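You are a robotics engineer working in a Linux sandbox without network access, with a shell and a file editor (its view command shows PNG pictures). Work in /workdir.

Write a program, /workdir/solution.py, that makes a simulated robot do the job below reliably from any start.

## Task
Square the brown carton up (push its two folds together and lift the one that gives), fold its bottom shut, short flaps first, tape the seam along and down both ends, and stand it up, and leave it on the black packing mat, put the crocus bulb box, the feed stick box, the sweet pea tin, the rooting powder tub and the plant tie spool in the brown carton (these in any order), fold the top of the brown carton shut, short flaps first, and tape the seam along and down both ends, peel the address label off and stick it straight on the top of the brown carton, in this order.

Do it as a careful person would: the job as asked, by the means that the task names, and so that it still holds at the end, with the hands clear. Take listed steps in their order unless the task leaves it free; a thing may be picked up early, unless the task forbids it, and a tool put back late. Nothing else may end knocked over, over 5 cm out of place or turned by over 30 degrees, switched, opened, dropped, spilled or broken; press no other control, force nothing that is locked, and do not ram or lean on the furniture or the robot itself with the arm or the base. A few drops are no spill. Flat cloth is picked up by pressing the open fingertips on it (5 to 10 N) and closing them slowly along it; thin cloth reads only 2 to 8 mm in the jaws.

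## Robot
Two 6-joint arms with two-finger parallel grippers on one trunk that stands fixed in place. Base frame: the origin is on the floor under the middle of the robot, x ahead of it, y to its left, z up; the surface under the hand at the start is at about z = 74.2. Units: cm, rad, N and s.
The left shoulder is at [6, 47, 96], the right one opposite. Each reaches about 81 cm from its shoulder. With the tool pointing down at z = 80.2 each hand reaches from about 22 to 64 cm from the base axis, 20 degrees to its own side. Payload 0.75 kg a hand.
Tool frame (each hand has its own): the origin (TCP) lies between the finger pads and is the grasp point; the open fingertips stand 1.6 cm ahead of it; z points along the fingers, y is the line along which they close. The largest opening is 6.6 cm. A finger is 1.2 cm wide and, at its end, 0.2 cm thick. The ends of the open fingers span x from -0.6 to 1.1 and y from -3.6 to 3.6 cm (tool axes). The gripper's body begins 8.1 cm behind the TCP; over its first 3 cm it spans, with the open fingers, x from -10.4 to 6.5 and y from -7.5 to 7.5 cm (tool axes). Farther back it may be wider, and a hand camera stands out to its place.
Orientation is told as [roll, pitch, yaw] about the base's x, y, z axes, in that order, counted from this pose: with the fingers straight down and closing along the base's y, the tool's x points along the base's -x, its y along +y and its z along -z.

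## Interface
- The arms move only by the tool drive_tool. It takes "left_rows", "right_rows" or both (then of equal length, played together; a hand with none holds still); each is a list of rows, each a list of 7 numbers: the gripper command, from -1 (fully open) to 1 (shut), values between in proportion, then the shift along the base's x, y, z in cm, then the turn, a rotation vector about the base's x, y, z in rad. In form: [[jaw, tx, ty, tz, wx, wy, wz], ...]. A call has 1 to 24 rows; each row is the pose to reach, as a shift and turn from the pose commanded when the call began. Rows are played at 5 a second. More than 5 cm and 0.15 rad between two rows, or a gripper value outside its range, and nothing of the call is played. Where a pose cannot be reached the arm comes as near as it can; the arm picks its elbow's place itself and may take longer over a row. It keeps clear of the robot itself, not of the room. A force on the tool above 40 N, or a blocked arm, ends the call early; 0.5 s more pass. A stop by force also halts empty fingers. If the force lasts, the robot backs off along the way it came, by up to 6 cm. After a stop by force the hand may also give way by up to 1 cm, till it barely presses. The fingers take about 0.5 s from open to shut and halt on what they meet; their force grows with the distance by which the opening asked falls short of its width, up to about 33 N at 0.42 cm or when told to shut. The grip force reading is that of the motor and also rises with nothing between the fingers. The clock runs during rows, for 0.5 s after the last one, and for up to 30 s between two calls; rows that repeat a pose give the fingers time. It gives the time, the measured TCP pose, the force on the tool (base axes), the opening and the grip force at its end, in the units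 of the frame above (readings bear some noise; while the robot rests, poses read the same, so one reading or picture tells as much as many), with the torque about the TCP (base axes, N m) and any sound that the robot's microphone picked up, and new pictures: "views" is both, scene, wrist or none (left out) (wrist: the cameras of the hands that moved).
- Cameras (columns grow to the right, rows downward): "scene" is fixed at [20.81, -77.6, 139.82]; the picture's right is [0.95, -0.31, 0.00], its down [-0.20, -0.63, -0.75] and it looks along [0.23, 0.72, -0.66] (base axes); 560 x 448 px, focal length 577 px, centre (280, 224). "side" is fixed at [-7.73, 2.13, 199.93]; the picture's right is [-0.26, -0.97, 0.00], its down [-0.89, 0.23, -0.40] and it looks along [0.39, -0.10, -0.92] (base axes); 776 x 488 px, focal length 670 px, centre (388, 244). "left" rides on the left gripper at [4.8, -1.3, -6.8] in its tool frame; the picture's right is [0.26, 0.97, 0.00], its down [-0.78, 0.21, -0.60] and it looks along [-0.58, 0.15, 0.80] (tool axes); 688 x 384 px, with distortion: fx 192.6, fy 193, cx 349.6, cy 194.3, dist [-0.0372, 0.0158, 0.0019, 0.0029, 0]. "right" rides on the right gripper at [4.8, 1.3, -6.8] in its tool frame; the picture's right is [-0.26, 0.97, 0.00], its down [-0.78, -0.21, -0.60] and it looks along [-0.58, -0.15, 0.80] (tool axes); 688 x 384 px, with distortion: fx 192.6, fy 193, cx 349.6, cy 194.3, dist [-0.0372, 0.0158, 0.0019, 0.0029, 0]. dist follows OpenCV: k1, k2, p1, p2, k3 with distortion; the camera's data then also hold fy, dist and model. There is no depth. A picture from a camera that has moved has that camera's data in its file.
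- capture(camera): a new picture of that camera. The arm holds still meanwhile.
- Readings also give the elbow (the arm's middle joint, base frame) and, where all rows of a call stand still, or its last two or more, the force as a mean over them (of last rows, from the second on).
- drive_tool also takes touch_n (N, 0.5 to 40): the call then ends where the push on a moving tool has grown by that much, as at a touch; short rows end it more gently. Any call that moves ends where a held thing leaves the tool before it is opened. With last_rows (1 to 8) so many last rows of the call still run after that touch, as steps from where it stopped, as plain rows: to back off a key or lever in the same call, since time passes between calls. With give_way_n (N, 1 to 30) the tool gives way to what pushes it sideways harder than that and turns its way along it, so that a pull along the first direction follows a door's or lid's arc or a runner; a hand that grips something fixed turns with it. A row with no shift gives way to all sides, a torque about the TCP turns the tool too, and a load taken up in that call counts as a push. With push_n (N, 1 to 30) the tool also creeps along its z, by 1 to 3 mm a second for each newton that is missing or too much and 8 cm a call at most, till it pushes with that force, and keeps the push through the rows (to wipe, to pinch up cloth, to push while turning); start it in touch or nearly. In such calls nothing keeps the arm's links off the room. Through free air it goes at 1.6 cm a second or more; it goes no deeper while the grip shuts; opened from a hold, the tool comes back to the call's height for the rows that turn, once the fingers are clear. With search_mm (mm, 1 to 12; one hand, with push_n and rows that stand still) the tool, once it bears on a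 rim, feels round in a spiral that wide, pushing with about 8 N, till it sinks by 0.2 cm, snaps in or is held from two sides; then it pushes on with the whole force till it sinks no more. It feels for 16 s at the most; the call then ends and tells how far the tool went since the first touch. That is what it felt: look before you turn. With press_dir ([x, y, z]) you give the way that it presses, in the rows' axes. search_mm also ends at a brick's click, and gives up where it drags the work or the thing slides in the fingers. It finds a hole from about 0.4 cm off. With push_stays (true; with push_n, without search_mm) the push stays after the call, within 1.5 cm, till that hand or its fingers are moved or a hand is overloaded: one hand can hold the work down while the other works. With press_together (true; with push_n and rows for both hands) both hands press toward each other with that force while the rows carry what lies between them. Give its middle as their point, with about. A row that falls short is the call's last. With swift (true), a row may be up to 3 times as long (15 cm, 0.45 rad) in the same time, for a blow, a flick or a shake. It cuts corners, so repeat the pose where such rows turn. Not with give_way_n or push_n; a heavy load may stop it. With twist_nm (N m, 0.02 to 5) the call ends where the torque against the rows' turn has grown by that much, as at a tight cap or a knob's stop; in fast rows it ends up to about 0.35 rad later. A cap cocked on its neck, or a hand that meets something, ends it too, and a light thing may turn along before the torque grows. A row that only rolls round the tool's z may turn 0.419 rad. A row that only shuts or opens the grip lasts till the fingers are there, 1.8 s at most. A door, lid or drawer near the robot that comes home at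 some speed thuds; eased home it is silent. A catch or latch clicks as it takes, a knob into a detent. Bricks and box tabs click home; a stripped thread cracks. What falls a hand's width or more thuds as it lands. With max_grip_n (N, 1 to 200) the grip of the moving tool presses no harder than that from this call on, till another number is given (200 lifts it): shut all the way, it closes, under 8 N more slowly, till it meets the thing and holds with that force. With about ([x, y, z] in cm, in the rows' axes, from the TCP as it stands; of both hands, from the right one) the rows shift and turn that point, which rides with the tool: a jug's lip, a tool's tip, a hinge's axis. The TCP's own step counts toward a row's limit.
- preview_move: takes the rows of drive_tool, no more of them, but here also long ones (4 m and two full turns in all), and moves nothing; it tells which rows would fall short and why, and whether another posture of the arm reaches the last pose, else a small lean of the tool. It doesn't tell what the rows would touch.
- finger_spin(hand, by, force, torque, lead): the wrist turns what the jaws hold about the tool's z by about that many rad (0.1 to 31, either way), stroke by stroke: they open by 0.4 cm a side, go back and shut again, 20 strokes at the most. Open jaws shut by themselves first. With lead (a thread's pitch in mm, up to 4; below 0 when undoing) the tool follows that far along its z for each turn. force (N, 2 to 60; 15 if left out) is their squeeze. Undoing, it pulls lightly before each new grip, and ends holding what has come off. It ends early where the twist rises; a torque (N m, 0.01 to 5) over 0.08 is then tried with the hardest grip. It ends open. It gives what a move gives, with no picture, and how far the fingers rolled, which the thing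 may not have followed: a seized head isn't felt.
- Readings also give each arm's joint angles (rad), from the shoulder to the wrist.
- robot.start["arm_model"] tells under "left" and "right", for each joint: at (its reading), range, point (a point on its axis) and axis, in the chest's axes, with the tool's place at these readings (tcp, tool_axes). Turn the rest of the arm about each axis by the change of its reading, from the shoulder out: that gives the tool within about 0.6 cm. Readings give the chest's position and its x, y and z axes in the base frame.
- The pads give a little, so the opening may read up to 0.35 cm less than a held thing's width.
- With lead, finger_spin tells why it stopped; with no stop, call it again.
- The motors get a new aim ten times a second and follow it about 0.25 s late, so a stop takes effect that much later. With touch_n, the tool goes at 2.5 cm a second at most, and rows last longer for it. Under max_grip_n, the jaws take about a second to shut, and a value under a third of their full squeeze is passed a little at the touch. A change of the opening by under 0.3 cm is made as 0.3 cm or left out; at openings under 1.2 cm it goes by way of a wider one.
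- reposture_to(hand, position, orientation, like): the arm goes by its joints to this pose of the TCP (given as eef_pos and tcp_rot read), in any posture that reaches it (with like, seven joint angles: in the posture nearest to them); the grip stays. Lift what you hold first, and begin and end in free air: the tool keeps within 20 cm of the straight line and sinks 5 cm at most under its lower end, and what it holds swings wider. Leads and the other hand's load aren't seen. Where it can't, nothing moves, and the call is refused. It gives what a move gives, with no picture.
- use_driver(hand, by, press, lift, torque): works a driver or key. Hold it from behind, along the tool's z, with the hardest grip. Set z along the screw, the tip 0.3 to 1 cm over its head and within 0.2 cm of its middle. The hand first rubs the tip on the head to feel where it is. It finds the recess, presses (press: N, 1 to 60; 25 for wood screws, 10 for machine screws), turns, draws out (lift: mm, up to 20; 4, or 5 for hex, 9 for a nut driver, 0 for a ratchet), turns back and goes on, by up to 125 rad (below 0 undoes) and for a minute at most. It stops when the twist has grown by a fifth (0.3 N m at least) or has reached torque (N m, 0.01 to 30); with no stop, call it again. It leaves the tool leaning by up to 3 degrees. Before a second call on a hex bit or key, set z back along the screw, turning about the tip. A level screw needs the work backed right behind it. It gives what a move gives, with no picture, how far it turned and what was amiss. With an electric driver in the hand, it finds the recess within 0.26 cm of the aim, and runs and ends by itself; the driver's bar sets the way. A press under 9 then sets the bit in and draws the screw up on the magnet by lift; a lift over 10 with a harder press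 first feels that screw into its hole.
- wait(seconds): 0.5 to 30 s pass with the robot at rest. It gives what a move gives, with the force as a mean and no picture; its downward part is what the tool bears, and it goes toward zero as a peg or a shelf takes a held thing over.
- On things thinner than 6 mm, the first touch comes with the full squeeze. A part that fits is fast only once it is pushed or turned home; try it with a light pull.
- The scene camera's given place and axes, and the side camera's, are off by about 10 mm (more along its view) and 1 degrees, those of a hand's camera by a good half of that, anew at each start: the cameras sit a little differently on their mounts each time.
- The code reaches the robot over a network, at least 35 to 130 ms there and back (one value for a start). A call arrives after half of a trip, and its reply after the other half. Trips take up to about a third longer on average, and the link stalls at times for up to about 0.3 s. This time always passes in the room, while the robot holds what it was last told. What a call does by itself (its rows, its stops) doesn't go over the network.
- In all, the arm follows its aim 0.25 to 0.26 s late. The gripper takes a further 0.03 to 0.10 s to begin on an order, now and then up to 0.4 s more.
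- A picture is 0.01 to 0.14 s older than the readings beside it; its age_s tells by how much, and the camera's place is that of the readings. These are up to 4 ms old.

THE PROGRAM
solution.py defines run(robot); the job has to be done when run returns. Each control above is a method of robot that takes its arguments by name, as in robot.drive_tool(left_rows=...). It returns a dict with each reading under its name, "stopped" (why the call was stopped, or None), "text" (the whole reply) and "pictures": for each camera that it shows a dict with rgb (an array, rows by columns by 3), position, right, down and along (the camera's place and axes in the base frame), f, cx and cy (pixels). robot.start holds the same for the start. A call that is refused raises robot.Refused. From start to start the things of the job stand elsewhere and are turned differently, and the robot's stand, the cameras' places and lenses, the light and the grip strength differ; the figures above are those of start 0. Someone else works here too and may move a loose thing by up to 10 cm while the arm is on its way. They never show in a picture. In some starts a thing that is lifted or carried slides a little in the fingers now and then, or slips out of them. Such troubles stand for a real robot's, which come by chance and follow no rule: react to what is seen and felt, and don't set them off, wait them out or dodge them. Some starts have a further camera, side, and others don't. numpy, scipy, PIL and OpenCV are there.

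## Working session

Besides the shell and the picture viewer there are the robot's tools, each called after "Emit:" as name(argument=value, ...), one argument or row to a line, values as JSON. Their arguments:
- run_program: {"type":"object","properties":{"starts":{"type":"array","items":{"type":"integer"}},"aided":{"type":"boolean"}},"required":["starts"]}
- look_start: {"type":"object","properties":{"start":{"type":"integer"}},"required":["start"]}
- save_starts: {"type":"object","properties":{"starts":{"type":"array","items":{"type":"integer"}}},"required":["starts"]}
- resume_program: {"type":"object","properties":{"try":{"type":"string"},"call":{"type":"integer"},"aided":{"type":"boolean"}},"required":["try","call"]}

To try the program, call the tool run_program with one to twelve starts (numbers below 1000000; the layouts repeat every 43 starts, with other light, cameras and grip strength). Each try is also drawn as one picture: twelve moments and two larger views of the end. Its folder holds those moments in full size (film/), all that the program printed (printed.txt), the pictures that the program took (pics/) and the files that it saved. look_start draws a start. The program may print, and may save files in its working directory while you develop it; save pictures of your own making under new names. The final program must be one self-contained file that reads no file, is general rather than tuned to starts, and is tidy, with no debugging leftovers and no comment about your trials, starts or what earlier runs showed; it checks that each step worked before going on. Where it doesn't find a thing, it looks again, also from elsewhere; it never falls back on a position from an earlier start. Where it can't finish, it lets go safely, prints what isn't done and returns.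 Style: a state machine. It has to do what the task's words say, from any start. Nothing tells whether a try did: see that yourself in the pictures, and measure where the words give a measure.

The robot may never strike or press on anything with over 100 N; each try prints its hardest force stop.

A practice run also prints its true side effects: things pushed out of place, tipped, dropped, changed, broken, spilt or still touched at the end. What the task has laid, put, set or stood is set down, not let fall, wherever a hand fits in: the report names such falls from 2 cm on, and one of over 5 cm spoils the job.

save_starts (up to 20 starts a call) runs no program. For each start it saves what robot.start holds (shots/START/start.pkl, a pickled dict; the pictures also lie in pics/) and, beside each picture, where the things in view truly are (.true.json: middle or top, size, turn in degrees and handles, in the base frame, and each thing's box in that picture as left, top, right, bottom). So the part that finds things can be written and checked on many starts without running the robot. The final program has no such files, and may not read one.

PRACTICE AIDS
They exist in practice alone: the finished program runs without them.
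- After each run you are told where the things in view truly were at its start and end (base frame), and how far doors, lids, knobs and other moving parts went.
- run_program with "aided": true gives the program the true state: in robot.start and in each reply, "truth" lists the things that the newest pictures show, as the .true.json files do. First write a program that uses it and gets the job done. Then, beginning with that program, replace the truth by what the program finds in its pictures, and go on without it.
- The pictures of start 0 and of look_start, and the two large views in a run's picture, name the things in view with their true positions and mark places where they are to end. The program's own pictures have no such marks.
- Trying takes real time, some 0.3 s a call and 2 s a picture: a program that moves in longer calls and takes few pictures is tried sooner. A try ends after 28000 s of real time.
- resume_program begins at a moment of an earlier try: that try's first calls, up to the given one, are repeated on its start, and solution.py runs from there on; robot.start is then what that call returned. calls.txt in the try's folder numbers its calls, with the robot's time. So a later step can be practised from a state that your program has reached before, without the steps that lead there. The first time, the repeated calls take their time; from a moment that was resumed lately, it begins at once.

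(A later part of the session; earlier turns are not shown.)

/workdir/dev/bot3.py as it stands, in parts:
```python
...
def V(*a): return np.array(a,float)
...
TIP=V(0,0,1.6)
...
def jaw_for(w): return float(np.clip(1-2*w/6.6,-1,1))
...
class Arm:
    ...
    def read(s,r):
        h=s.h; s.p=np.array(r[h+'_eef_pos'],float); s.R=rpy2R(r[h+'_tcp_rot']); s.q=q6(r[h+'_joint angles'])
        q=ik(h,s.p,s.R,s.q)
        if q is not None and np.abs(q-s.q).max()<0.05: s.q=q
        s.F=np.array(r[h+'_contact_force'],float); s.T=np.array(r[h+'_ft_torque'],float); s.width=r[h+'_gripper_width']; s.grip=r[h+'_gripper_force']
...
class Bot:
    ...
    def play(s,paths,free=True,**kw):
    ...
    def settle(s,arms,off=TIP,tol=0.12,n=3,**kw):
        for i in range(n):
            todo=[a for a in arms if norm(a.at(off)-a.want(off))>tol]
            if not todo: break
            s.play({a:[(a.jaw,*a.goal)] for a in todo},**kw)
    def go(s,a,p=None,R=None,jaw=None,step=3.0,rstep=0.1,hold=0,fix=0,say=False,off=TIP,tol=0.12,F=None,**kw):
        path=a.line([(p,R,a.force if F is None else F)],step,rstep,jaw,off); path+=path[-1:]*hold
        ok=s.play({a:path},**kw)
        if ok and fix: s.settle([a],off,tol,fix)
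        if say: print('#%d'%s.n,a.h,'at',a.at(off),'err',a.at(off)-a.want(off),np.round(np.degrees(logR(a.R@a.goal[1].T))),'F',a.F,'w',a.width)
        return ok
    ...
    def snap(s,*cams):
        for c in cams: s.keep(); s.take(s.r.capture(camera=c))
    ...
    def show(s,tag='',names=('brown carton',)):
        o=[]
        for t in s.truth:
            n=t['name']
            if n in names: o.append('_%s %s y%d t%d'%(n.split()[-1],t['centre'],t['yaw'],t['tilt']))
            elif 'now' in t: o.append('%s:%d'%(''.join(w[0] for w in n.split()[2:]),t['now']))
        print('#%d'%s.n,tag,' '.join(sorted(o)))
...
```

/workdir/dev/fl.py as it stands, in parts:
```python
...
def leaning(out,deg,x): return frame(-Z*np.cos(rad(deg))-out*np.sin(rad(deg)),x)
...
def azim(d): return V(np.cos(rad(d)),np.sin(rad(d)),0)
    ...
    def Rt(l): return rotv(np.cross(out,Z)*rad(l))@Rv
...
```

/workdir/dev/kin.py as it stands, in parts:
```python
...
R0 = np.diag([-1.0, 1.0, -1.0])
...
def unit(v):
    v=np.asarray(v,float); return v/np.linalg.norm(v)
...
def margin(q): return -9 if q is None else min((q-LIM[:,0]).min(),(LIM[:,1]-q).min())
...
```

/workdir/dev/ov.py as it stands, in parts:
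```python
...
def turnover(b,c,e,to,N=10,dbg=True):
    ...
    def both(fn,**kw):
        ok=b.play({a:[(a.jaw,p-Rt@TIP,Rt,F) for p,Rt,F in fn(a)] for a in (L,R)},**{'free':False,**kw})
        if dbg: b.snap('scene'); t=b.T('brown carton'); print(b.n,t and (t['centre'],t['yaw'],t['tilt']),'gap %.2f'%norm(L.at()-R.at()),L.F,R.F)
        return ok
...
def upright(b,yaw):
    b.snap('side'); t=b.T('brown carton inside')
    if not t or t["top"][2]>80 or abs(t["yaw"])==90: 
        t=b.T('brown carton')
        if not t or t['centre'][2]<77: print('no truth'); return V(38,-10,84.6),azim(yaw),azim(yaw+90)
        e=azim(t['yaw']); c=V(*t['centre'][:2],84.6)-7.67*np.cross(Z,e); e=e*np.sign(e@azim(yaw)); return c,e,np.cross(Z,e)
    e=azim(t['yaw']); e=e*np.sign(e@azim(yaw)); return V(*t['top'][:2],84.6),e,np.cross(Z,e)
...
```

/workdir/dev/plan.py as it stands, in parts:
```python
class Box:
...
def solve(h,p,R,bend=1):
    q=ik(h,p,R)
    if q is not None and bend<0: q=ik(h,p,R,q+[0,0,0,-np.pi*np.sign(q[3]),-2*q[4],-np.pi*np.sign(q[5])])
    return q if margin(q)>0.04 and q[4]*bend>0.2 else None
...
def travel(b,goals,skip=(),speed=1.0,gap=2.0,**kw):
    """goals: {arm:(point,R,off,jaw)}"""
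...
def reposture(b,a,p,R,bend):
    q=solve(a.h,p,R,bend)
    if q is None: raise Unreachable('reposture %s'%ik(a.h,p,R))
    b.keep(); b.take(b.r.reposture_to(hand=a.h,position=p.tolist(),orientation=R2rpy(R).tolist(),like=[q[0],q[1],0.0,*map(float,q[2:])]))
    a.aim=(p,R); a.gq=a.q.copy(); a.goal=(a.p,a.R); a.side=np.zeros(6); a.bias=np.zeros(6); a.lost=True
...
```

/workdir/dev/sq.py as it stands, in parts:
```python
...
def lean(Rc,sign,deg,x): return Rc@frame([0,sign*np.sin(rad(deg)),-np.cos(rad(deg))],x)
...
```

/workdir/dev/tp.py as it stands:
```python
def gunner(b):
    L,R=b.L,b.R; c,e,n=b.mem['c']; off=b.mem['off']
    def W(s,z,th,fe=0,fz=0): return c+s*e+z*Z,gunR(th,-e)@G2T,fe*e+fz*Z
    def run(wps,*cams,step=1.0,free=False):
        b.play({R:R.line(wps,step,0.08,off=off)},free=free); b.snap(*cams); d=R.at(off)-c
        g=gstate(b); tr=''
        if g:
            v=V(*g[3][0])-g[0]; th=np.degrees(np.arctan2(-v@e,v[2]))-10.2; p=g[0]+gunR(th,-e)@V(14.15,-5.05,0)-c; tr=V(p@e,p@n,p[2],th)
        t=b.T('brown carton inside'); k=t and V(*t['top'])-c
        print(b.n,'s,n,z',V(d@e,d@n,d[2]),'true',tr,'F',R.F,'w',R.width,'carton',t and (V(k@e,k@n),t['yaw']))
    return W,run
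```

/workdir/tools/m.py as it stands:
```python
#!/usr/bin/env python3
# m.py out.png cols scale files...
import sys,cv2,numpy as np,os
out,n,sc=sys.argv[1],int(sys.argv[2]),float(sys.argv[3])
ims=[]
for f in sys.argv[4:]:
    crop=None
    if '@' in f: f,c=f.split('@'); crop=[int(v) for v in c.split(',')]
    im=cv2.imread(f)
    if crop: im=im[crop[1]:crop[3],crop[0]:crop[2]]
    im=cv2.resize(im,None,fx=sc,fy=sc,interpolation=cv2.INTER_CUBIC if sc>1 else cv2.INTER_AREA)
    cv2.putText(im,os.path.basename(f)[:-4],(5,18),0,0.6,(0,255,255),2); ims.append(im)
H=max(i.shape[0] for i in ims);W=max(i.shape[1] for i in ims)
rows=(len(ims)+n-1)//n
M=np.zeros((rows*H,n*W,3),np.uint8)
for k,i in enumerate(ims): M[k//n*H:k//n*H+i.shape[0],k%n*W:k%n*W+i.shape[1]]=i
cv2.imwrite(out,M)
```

View /workdir/tmp/a.png

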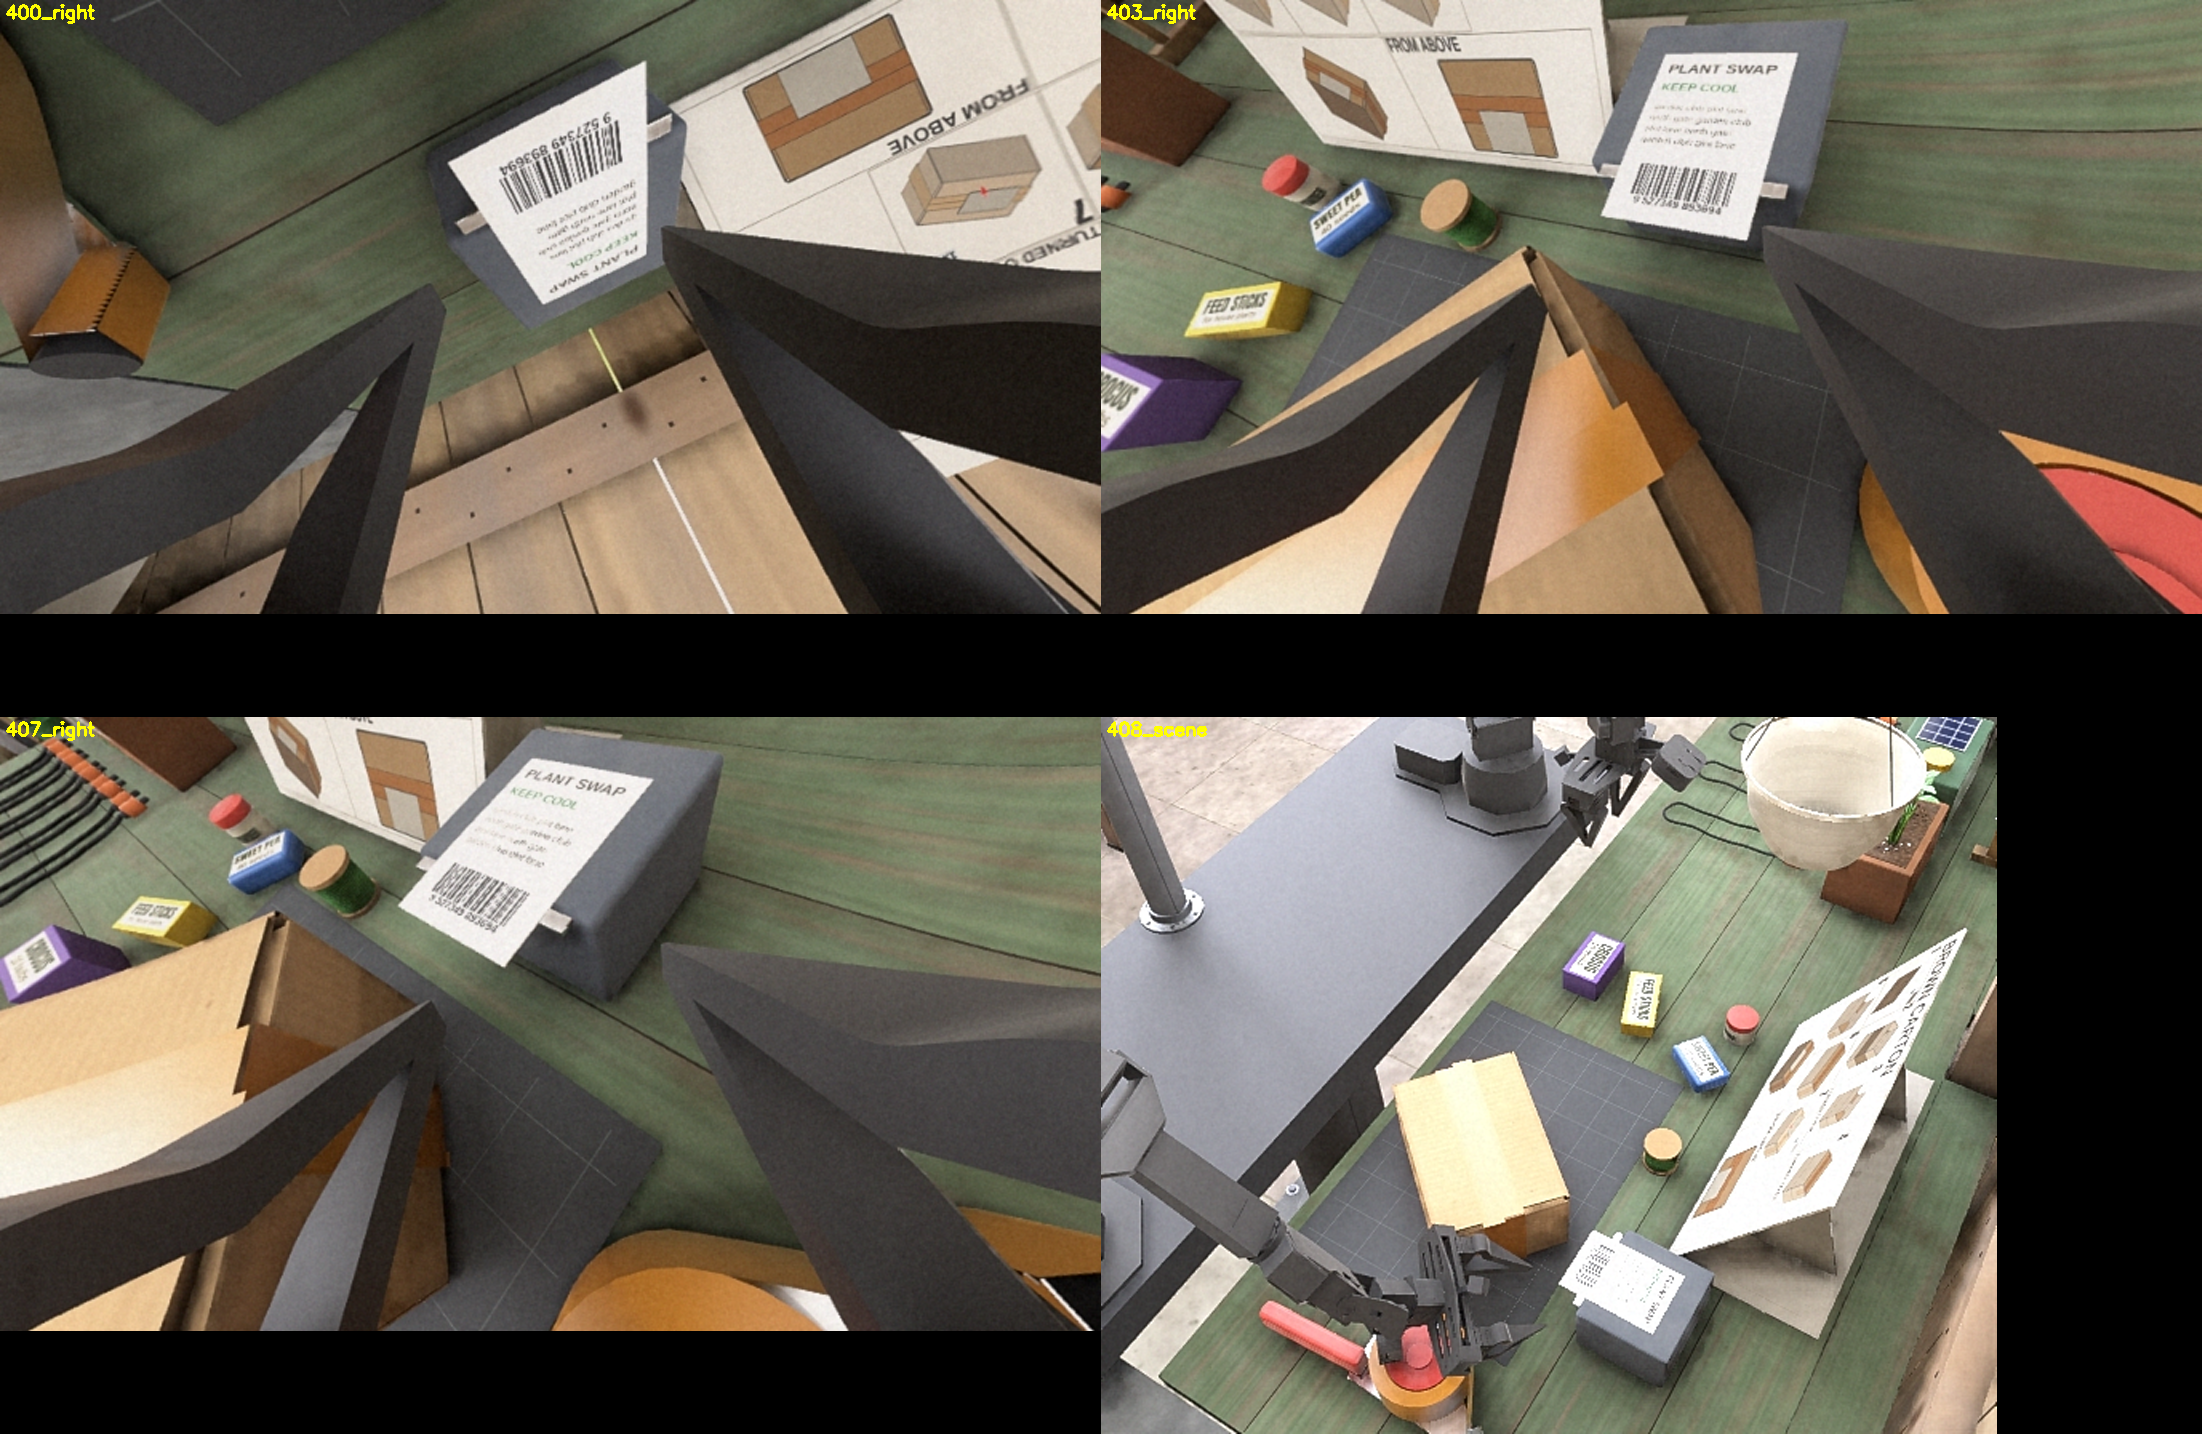

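```bash
cd /workdir && P=runs/076_start21/pics; python3 - <<'E'
import cv2
im=cv2.imread('/workdir/runs/076_start21/pics/400_right.png')[0:200,420:688][::-1,::-1]
cv2.imwrite('/workdir/tmp/c1.png',im)
E
python3 tools/m.py tmp/a.png 2 4 tmp/c1.png $P/403_right.png@80,0,480,180 $P/407_right.png@220,0,480,200 $P/400_right.png@250,20,450,220
```

```text
(no output)
```

View /workdir/tmp/a.png

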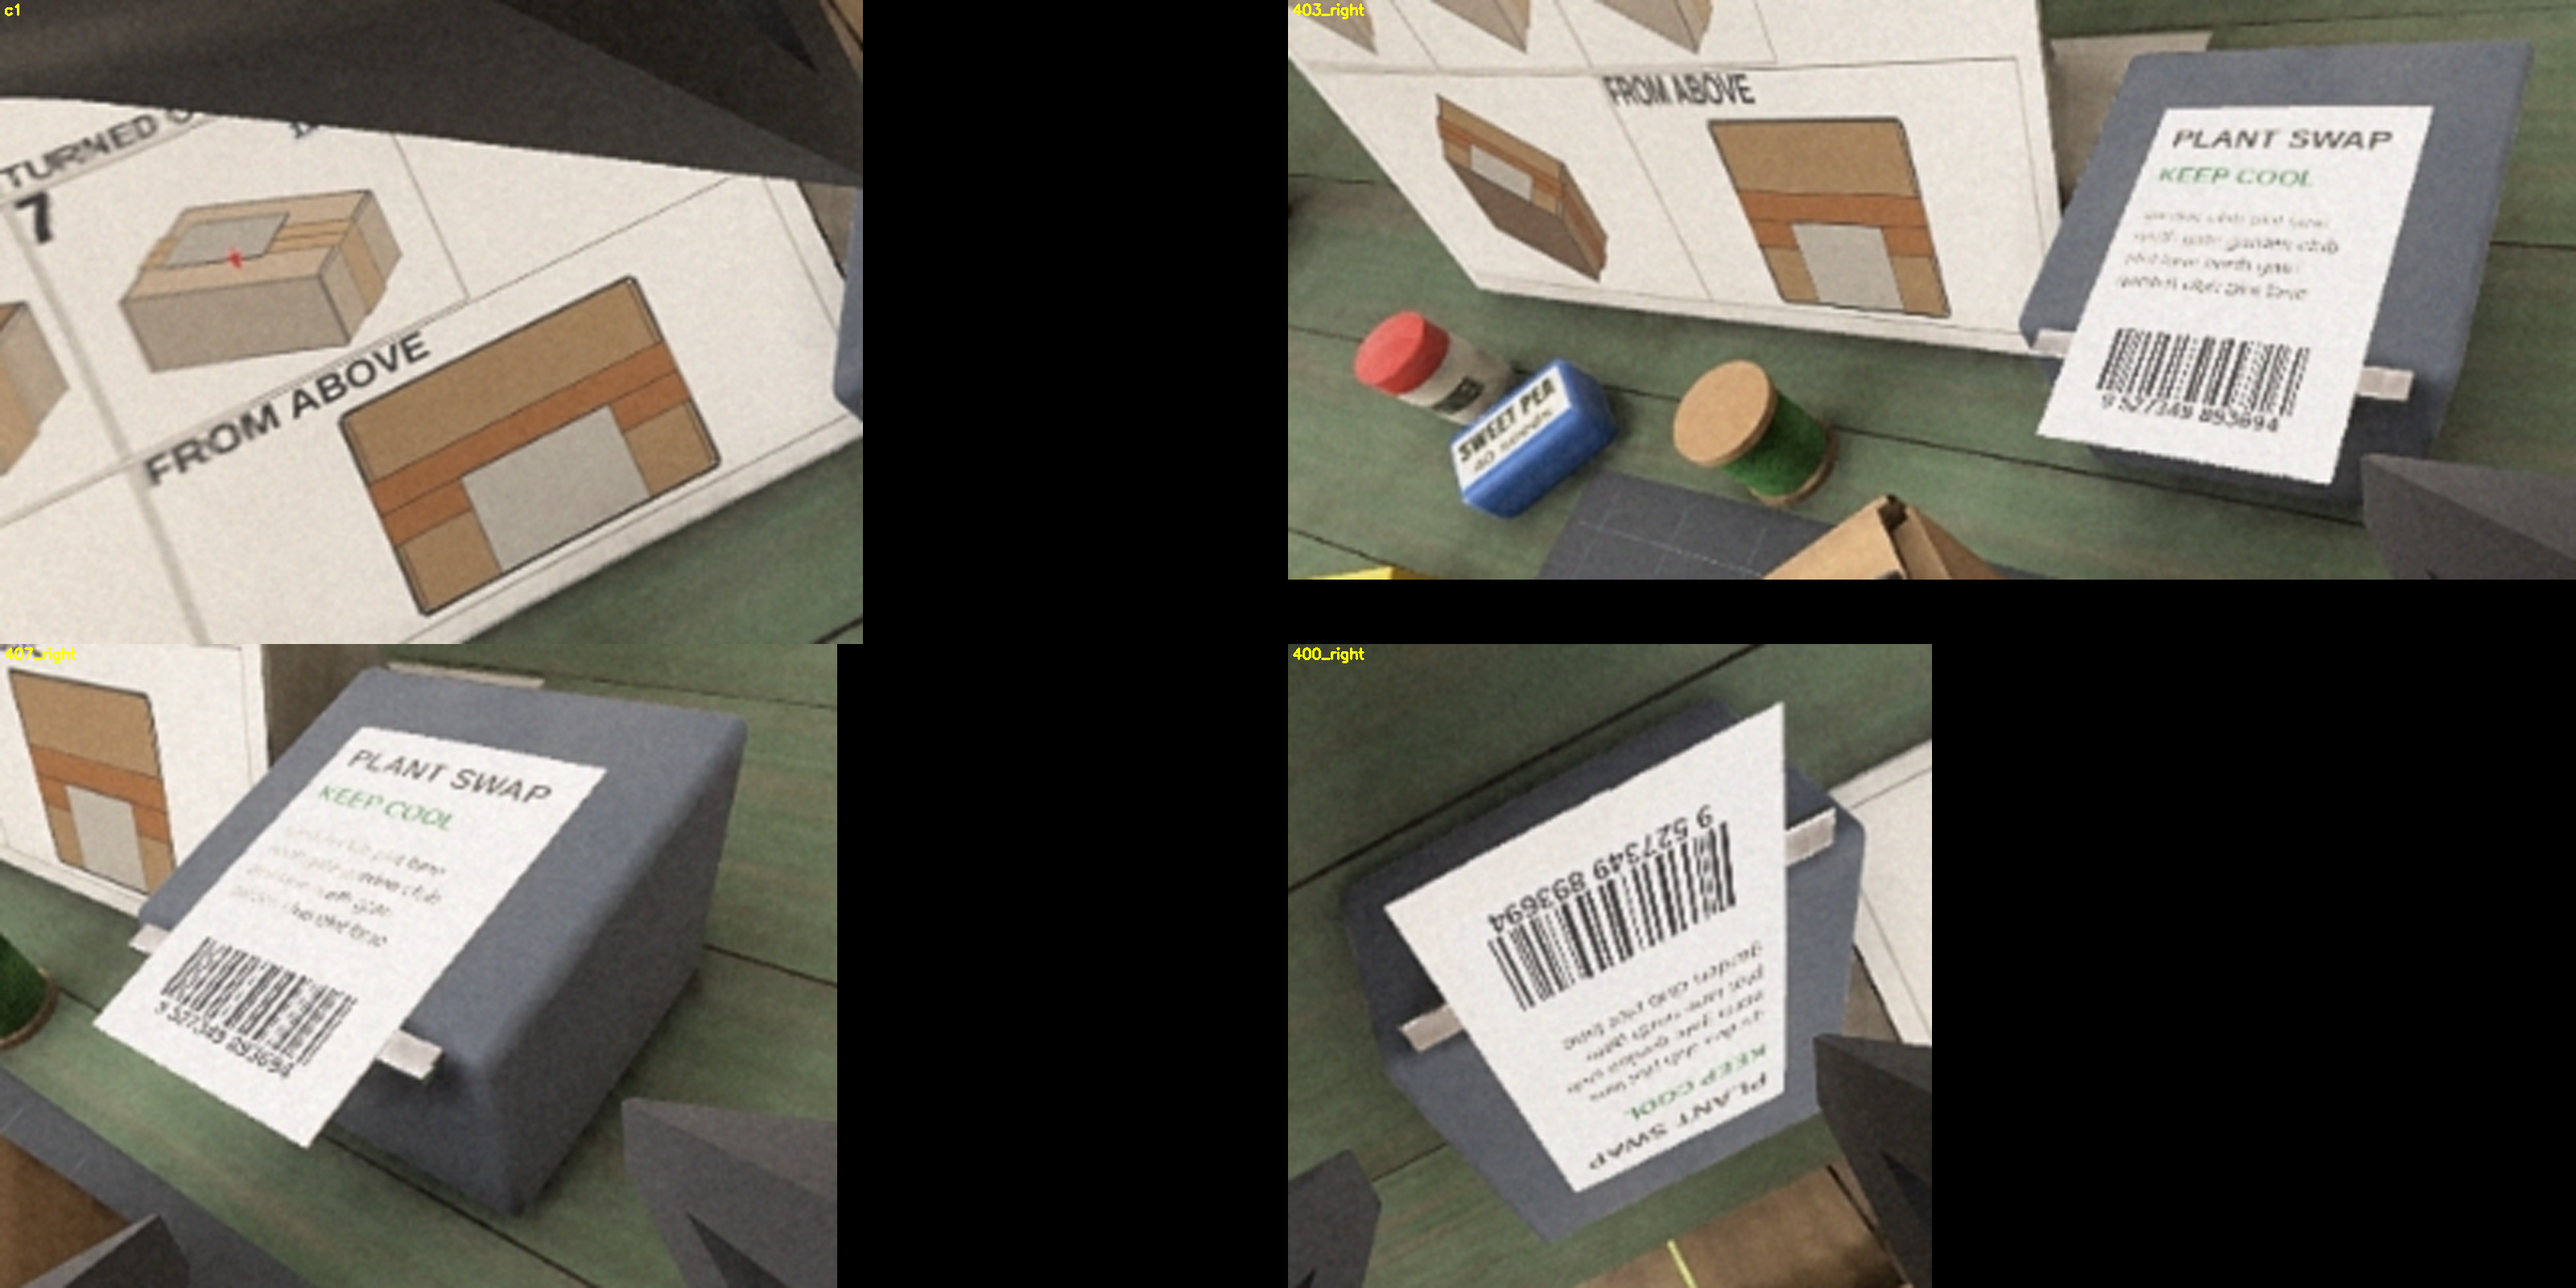

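```bash
cd /workdir && python3 - <<'E'
import json,glob,pickle,numpy as np
for s in range(40):
    T={}
    for f in glob.glob('/workdir/shots/%d/pics/*.true.json'%s):
        d=json.load(open(f)); d=d if isinstance(d,list) else d.get('things',d)
        for t in d: T[t['name']]=t
    if not T: continue
    m=T.get('black packing mat'); m=m and m.get('top',m.get('centre'))
    l=T.get('address label'); c=T.get('brown carton'); fd=T.get('label feeder')
    g=lambda n:(lambda t:t and '(%3.0f,%3.0f)'%tuple(t['centre'][:2]) or '   ---   ')(T.get(n))
    st=pickle.load(open('/workdir/shots/%d/start.pkl'%s,'rb'))
    print('%2d'%s,m and m[:2],'lab',l and (l['centre'][:2],l['yaw']+90),'cart',c and (c['centre'][:2],c['yaw']+90),g('crocus bulb box'),g('feed stick box'),g('sweet pea tin'),g('rooting powder tub'),g('plant tie spool'),'cam',np.round(st['pictures']['scene']['position']).astype(int))
E
```

```text
 0 [38.5, -22.0] lab ([61.5, -32.0], 0.0) cart ([38.5, -14.5], 0.0) ( 31, 15) ( 43,  7) ( 53, 14) ( 56,  6) ( 55,-20) cam [ 21 -78 140]
 1 [43.5, -12.0] lab ([66.5, -22.0], 0.0) cart ([43.5, -4.5], 0.0) ( 33, 27) ( 45, 18) ( 55, 19) ( 64, 14) ( 47, 27) cam [ 22 -63 143]
 2 [43.5, -17.0] lab ([68.2, -29.1], 11.0) cart ([36.2, -11.1], 17.0) ( 34,  7) ( 60, 23) ( 46,  9) ( 61, -3) ( 62,-15) cam [-18  53 184]
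 3 [38.5, -7.0] lab ([65.8, -18.9], -11.0) cart ([31.6, 0.5], 11.0) ( 35, 19) ( 34, 36) ( 48, 28) ( 58,  9) ( 56, -9) cam [ 73 -42 159]
 4 [38.5, -17.0] lab ([57.7, -27.8], 4.0) cart ([33.5, -14.1], 2.0) ( 31,  9) ( 40, 25) ( 43, 14) ( 55,  2) ( 57,-12) cam [  3  35 161]
 5 [38.5, -12.0] lab ([59.4, -24.1], -9.0) cart ([34.9, -6.2], -6.0) ( 30, 16) ( 45, 15) ( 56, -8) ( 55, 13) ( 56,  2) cam [ 17  62 139]
 6 [38.5, -22.0] lab ([61.5, -32.0], 0.0) cart ([38.5, -14.5], 0.0) ( 27, 14) ( 40,  8) ( 53,  9) ( 57,  0) ( 48,  1) cam [  3 -73 136]
 7 [43.5, -17.0] lab ([66.2, -27.8], 1.0) cart ([45.1, -8.2], -6.0) ( 34, 21) ( 45, 15) ( 32, 11) ( 60, 17) ( 60,-10) cam [  6  91 148]
 8 [43.5, -7.0] lab ([66.5, -17.0], 0.0) cart ([43.5, 0.5], 0.0) ( 33, 24) ( 45, 22) ( 62,  8) ( 61, 18) ( 61, 27) cam [ 26 -62 143]
 9 [43.5, -7.0] lab ([66.5, -17.0], 0.0) cart ([43.5, 0.5], 0.0) ( 34, 25) ( 46, 31) ( 56, 26) ( 64, 21) ( 64, 13) cam [ 19  62 147]
10 [38.5, -17.0] lab ([61.5, -27.0], 0.0) cart ([38.5, -9.5], 0.0) ( 31, 12) ( 40, 21) ( 49,  8) ( 39, 11) ( 58, 10) cam [  8 -67 140]
11 [38.5, -7.0] lab ([64.1, -21.3], 3.0) cart None ( 33, 30) ( 42, 19) ( 56, 31) ( 58, 21) ( 56, 10) cam [ 64 -49 158]
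12 [43.5, -17.0] lab ([63.0, -27.5], 0.0) cart ([38.8, -14.9], -8.0) ( 33, 10) ( 44, 19) ( 51,  7) ( 60, 10) ( 61, -9) cam [  6 -69 189]
13 [43.5, -2.0] lab ([69.8, -16.1], 8.0) cart ([40.4, -4.4], 16.0) ( 32, 25) ( 51, 31) ( 34, 41) ( 62, 26) ( 62, 15) cam [ 27  69 150]
14 [43.5, -17.0] lab ([66.5, -27.0], 0.0) cart ([43.5, -9.5], 0.0) ( 32, 19) ( 45, 12) ( 53,  8) ( 64,-11) ( 62, 15) cam [-13 -92 157]
15 [43.5, -12.0] lab ([64.8, -23.1], -16.0) cart ([42.8, -7.2], 3.0) ( 33, 23) ( 46, 24) ( 55, 21) ( 62,  9) ( 44, 12) cam [ 28  70 131]
16 [43.5, -7.0] lab ([63.8, -18.9], -11.0) cart ([38.1, 2.9], -3.0) ( 32, 22) ( 45, 27) ( 55, 27) ( 62, 16) ( 60, -5) cam [ 31  66 142]
17 [43.5, -22.0] lab ([66.5, -32.0], 0.0) cart ([43.5, -14.5], 0.0) ( 36,  7) ( 45, 17) ( 60, 11) ( 37, 16) ( 48,  6) cam [ 28  61 131]
18 [43.5, -17.0] lab ([69.7, -31.1], -1.0) cart ([37.6, -15.1], 3.0) ( 38, 21) ( 54, 16) ( 33,  8) ( 63, 12) ( 60, -6) cam [  7  40 157]
19 [38.5, -22.0] lab ([61.5, -32.0], 0.0) cart ([38.5, -14.5], 0.0) ( 38,  3) ( 42, 13) ( 55, 10) ( 58,-14) ( 50,  2) cam [ -9  50 178]
20 [43.5, -17.0] lab ([67.1, -27.2], 3.0) cart ([42.8, -13.8], 12.0) ( 33, 12) ( 44, 15) ( 53, 11) ( 62, 15) ( 61, -7) cam [ 17 -76 136]
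21 [38.5, -7.0] lab ([61.5, -17.0], 0.0) cart ([38.5, 0.5], 0.0) ( 33, 27) ( 42, 25) ( 54, 19) ( 57, 27) ( 56,  3) cam [ 80 -62 181]
22 [43.5, -22.0] lab ([68.7, -32.5], -7.0) cart ([39.0, -18.5], 13.0) ( 35,  5) ( 44,  9) ( 42, 22) ( 56, 11) ( 64, 11) cam [ -6  89 195]
23 [38.5, -12.0] lab ([65.5, -24.3], -4.0) cart ([34.7, -6.2], 12.0) ( 31, 19) ( 45, 19) ( 57, 17) ( 58, -3) ( 57,  6) cam [ 33 -72 144]
24 [38.5, -12.0] lab ([61.6, -22.2], 4.0) cart ([37.5, -7.2], -20.0) ( 38, 27) ( 30, 17) ( 43, 13) ( 55, 15) ( 57,  7) cam [ 12 -69 137]
26 [38.5, -7.0] lab ([61.5, -18.9], 0.0) cart ([31.7, -5.8], 1.0) ( 32, 24) ( 41, 21) ( 49, 19) ( 42, 30) ( 58, 14) cam [ 53 -57 151]
27 [43.5, -17.0] lab ([64.9, -27.9], -12.0) cart ([38.2, -14.9], 19.0) ( 36, 16) ( 50, 13) ( 51, 26) ( 62,-13) ( 62, -4) cam [  9 -91 172]
28 [43.5, -17.0] lab ([66.5, -27.0], 0.0) cart ([43.5, -9.5], 0.0) ( 32, 20) ( 44,  9) ( 57, 16) ( 60,  4) ( 62,-13) cam [ 23  63 132]
29 [38.5, -12.0] lab ([61.5, -22.0], 0.0) cart ([38.5, -4.5], 0.0) ( 30, 13) ( 46, 27) ( 33, 25) ( 57, 12) ( 56, -9) cam [ 11  99 151]
30 [43.5, -7.0] lab ([69.5, -22.5], 9.0) cart ([36.6, 0.6], 2.0) ( 34, 22) ( 44, 36) ( 60, 17) ( 48, 18) ( 61, -7) cam [ -9 -92 190]
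31 [43.5, -7.0] lab ([66.5, -17.0], 0.0) cart ([43.5, 0.5], 0.0) ( 34, 31) ( 62,  7) ( 54, 22) ( 61, -5) ( 62, 22) cam [ 88  25 159]
32 [43.5, -12.0] lab ([66.5, -22.0], 0.0) cart ([43.5, -4.5], 0.0) ( 35, 14) ( 34, 26) ( 58, 20) ( 45, 23) ( 52, 12) cam [ 20 -71 141]
33 [38.5, -7.0] lab ([58.1, -17.0], -6.0) cart ([32.4, -9.3], 3.0) ( 30, 33) ( 39, 24) ( 49, 22) ( 58,  9) ( 55, -6) cam [ 11  47 159]
34 [38.5, -12.0] lab ([61.5, -22.0], 0.0) cart ([38.5, -4.5], 0.0) ( 48, 16) ( 40, 18) ( 58, 19) ( 59, -6) ( 57,  5) cam [ 83  27 154]
35 [38.5, -17.0] lab ([61.5, -27.0], 0.0) cart ([38.5, -9.5], 0.0) ( 29, 16) ( 40, 19) ( 56, 16) ( 38,  8) ( 52,  8) cam [ 13 -68 143]
36 [43.5, -12.0] lab ([65.3, -24.3], 11.0) cart ([35.0, -3.2], 9.0) ( 35, 15) ( 53, 25) ( 51, 13) ( 60,-12) ( 61, -4) cam [ -5  54 192]
37 [38.5, -12.0] lab ([58.3, -24.0], 0.0) cart ([37.5, -10.4], -3.0) ( 38, 30) ( 41, 18) ( 55, 25) ( 51, 14) ( 55,-10) cam [ 93 -77 172]
38 [38.5, -7.0] lab ([61.5, -17.0], 0.0) cart ([38.5, 0.5], 0.0) ( 42, 19) ( 40, 32) ( 57,  1) ( 51, 30) ( 55, 10) cam [ 24  75 135]
39 [38.5, -12.0] lab ([61.5, -22.0], 0.0) cart ([38.5, -4.5], 0.0) ( 30, 13) ( 40, 21) ( 49, 16) ( 58, 16) ( 56,-10) cam [-15  43 138]
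```

```bash
cd /workdir && cat tools/ld.py; cat > tmp/t1.py <<'E'
exec(open('/workdir/tools/ld.py').read())
for name,P,azs in (('lab',[(54,-17),(54,-28),(58,-32),(66,-16),(66,-31),(65,-33)],(-16,0,11)),('cart',[(34,2),(34,-12),(39,5),(39,-12)],(0,20,40))):
  for cam in (1,-1):
    for bend in (1,-1):
      o=[]
      for p in P:
        for az in azs:
          d=azim(az); Rt=leaning(-d,68,cam*np.cross(Z,d)); q=solve('right',V(*p,81.5 if name=='lab' else 86)-Rt@TIP,Rt,bend)
          o.append('  - ' if q is None else '%4.1f'%min(margin(q),abs(q[4])))
      print(name,'cam',cam,'bend',bend,' '.join(o))
E
python3 tmp/t1.py
```

```text
import sys,pickle,glob,importlib.util,numpy as np
spec=importlib.util.spec_from_file_location('sol','/workdir/solution.py'); S=importlib.util.module_from_spec(spec); spec.loader.exec_module(S)
globals().update({k:v for k,v in S.__dict__.items() if not k.startswith('__')})
lab cam 1 bend 1  0.4  0.5  0.5  0.6  0.6  0.3  0.5  0.5  0.1  0.2  0.3  0.3  0.4  0.5  0.1  0.4  0.5   - 
lab cam 1 bend -1  0.4  0.5  0.5  0.6  0.6  0.6  0.5  0.6  0.6  0.2  0.3  0.3  0.4  0.5  0.5  0.4  0.5  0.5
lab cam -1 bend 1  0.4  0.5  0.5  0.6  0.6  0.3  0.5  0.5  0.1  0.2  0.3  0.3  0.4  0.5  0.1  0.4  0.5   - 
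lab cam -1 bend -1  0.4  0.5  0.5  0.6  0.6  0.6  0.5  0.6  0.6  0.2  0.3  0.3  0.4  0.5  0.5  0.4  0.5  0.5
cart cam 1 bend 1  0.4  0.6  0.7  0.7  0.8  0.3  0.3  0.5  0.6  0.7  0.8  0.2
cart cam 1 bend -1  0.4  0.6  0.7  0.7  0.8  0.6  0.3  0.5  0.6  0.7  0.8  0.7
cart cam -1 bend 1  0.4  0.6  0.7  0.7  0.8  0.3  0.3  0.5  0.6  0.7  0.8  0.2
cart cam -1 bend -1  0.4  0.6  0.7  0.7  0.8  0.6  0.3  0.5  0.6  0.7  0.8  0.7
```

```bash
cd /workdir && cat > dev/lb.py <<'E'
def shift(b,c,e,to,psi,N=6):
    L,R=b.L,b.R; p0=np.degrees(np.arctan2(e[1],e[0])); lean={L:28,R:28}
    def W(a,t,f=N,out=0,up=0):
        o=np.cross(Z,azim(p0+(psi-p0)*t))*(1 if a is L else -1)
        return c+(V(*to,c[2])-c)*t+o*(8.4+out)+(up-2.5)*Z,leaning(o,lean[a],o),-f*o
    def both(steps,**kw): b.play({a:[(-1,p-Rt@TIP,Rt,F) for p,Rt,F in (W(a,*x) for x in steps)] for a in (L,R)},**kw)
    if R.gq[4]<0:
        p,Rt,_=W(R,0,0,8,16); reposture(b,R,p,Rt,1)
    travel(b,{a:(*W(a,0,0,3,4)[:2],TIP,-1) for a in (R,L)})
    both([(0,0,2.5,1),(0,0,1.5),(0,0,0.7),(0,2),(0,N),(0,N)]+[(t,) for t in np.linspace(0,1,16)[1:]]+[(1,),(1,2),(1,0,1),(1,0,3,1),(1,0,5,5)],free=False)
    b.snap('side'); b.show('shifted')
def flat(az,pitch): d=azim(az); return leaning(-d,90-pitch,np.cross(Z,d))
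E
cat > dev/e47.py <<'E'
def main(b):
    L,R=b.L,b.R
    c,e,n=upright(b,-45); print(c,e)
    b.world['carton']=Box(c-4.8*Z,(23,16,11.2),np.column_stack([e,n,Z]))
    shift(b,c,e,(38,3),15)
    c,e,n=b.mem['c']=upright(b,15); print(c,e)
    b.world['carton']=Box(c-4.8*Z,(23,16,11.2),np.column_stack([e,n,Z]))
    p=V(55.8,-17,81.5); Rt=flat(0,22)
    travel(b,{L:(V(40,22,100),R0,O,-1),R:(V(42,-25,100),R0,O,-1)})
    reposture(b,R,V(46,-22,95),Rt,-1)
    travel(b,{R:(p+V(-3,0,1),Rt,TIP,jaw_for(3))}); b.settle([R]); b.snap('right')
    travel(b,{L:(V(50,-2,95),leaning(Y,35,Y),O,-1)}); b.snap('left','scene')
    b.go(R,p+V(2,0,-0.3),step=1,fix=2,say=1); b.snap('right','left','scene')
E
./mk -r 071 332 dev/sq.py dev/fl.py dev/gun.py dev/tp.py dev/ov.py dev/lb.py dev/e47.py && python3 tools/dry.py
```

```text
Traceback Unreachable left [46.06 -1.94 86.1 ] None [('main', 549), ('shift', 541), ('travel', 288)]
 t=4
```

```bash
cd /workdir && python3 - <<'E'
s=open('dev/lb.py').read()
s=s.replace('''        o=np.cross(Z,azim(p0+(psi-p0)*t))*(1 if a is L else -1)
        return c+(V(*to,c[2])-c)*t+o*(8.4+out)+(up-2.5)*Z,leaning(o,lean[a],o),-f*o''','''        ee=azim(p0+(psi-p0)*t); o=np.cross(Z,ee)*(1 if a is L else -1)
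        Rt=leaning(unit(o-ee),34,o) if a is L else leaning(o,26,o)
        return c+(V(*to,c[2])-c)*t+o*(8.4+out)-4*ee+(up-2.5)*Z,Rt,-f*o''').replace("[(-1,p-Rt@TIP","[(a.jaw,p-Rt@TIP").replace("TIP,-1) for a in (R,L)})","TIP,1 if a is L else -1) for a in (R,L)})").replace('N=6','N=8')
open('dev/lb.py','w').write(s)
E
./mk -r 071 332 dev/sq.py dev/fl.py dev/gun.py dev/tp.py dev/ov.py dev/lb.py dev/e47.py && python3 tools/dry.py
```

```text
ok t=34
```

Emit:
resume_program(
  try="071_start21",
  call=332,
  aided=true,
)

```text
start 21: the program ran to its end; ended at 598 s after 18 calls; force stops 0; side effects: none; picture: runs/077_start21/film.png
truly, at the start (base frame, cm): brown carton middle [38.5, 0.5, 74.4], turned -90.0 degrees; black packing mat top [38.5, -7.0, 74.2], turned 90.0 degrees; crocus bulb box middle [33.4, 27.2, 76.0], turned -89.0 degrees; brown carton inside top [34.0, 0.5, 82.0], turned -90.0 degrees; feed stick box middle [42.5, 24.8, 75.2], turned -70.0 degrees; sweet pea tin middle [54.4, 19.2, 75.1], turned -37.0 degrees; rooting powder tub middle [56.6, 27.4, 76.0], turned -85.0 degrees; plant tie spool middle [56.5, 3.4, 76.0], turned 29.0 degrees; address label middle [61.5, -17.0, 81.5], turned -90.0 degrees; hanging planter middle [57.0, 41.0, 121.1], turned 90.0 degrees; brown carton front bottom flap middle [29.6, 0.5, 74.4], turned to 0.0 degrees (shut 90.0, open 0.0); brown carton back bottom flap middle [29.6, -14.5, 75.3], turned to 0.0 degrees (shut 90.0, open 0.0); brown carton left wall middle [38.5, 4.0, 75.0], turned to 2.0 degrees (shut 90.0, open 0.0); brown carton left bottom flap middle [30.0, 4.0, 75.0], turned to 0.0 degrees (shut 90.0, open 0.0); brown carton back wall middle [38.5, -14.5, 75.3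], turned to 178.0 degrees (shut 90.0, open 0.0); brown carton left top flap middle [47.0, 4.0, 75.0], turned to 0.0 degrees (shut 90.0, open 0.0)
truly, at the end (base frame, cm): brown carton middle [45.8, -1.6, 79.7], turned -157.0 degrees; black packing mat top [38.5, -7.0, 74.2], turned 90.0 degrees; crocus bulb box middle [33.4, 27.2, 76.0], turned -89.0 degrees; feed stick box middle [42.5, 24.8, 75.2], turned -70.0 degrees; sweet pea tin middle [54.4, 19.2, 75.1], turned -37.0 degrees; rooting powder tub middle [56.6, 27.4, 76.0], turned -85.0 degrees; plant tie spool middle [57.5, 5.5, 76.0], turned 1.0 degrees; address label middle [61.5, -17.0, 81.5], turned -90.0 degrees; label feeder middle [64.1, -17.0, 77.7], turned -90.0 degrees; brown carton front top flap middle [44.3, 1.9, 84.7], turned to 90.2 degrees (shut 90.0, open 0.0); brown carton left top flap middle [49.4, 8.1, 84.2], turned to 90.0 degrees (shut 90.0, open 0.0); brown carton back top flap middle [40.8, 8.8, 84.5], turned to 90.3 degrees (shut 90.0, open 0.0); brown carton right top flap middle [35.7, 2.6, 84.2], turned to 90.0 degrees (shut 90.0, open 0.0); brown carton left wall middle [52.9, 9.7, 79.6], turned to 87.9 degrees (shut 90.0, open 0.0); red tape gun middle [43.1, -35.9, 76.9], turned 4.0 degrees; brown carton back wall middle [39.4, 12.3, 79.4], turned to 92.1 degrees (shut 90.0, open 0.0)
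truly, parts that move: brown carton front bottom flap turns from 90 (shut) to 0 (open) degrees: 0 at the start, 0 to 89.1 on the way, 89.1 at the end; brown carton back bottom flap turns from 90 (shut) to 0 (open) degrees: 0 at the start, 0 to 0 on the way, 0 at the end; brown carton left wall turns from 90 (shut) to 0 (open) degrees: 2 at the start, 2 to 87.9 on the way, 87.9 at the end; brown carton left bottom flap turns from 90 (shut) to 0 (open) degrees: 0 at the start, 0 to 0 on the way, 0 at the end; brown carton back wall turns from 90 (shut) to 0 (open) degrees: 178 at the start, 92.1 to 178 on the way, 92.1 at the end; brown carton left top flap turns from 90 (shut) to 0 (open) degrees: 0 at the start, 0 to 90 on the way, 90 at the end; brown carton right top flap turns from 90 (shut) to 0 (open) degrees: 90 at the start, 90 to 90 on the way, 90 at the end; brown carton right wall turns from 90 (shut) to 0 (open) degrees: 87.9 at the start, 87.9 to 87.9 on the way, 87.9 at the end
[ 39.13 -11.31  84.6 ] [ 0.75 -0.66 -0.  ]
#338 shifted _carton [45.8, -1.6, 79.7] y-157 t91 btf:90 bw:92 fbf:89 ftf:90 ltf:90 lw:87 rtf:90 rw:87
[42.9  5.4 84.6] [ 0.92  0.39 -0.  ]
#347 right at [ 57.81 -17.04  81.12] err [ 0.01 -0.04 -0.08] [ 0. -0. -0.] F [-6.1 -4.2  3.3] w 2.96
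```

```bash
cd /workdir && P=runs/077_start21/pics; ls $P | grep png | tr '\n' ' '; python3 tools/m.py tmp/a.png 2 1.5 $P/*right.png $P/*left.png $(ls $P/*scene.png | tail -1) $(ls $P/*side.png | tail -1)@100,50,776,488
```

```text
395_side.png 396_side.png 401_side.png 402_side.png 406_right.png 408_left.png 409_scene.png 411_right.png 412_left.png 413_scene.png 
```

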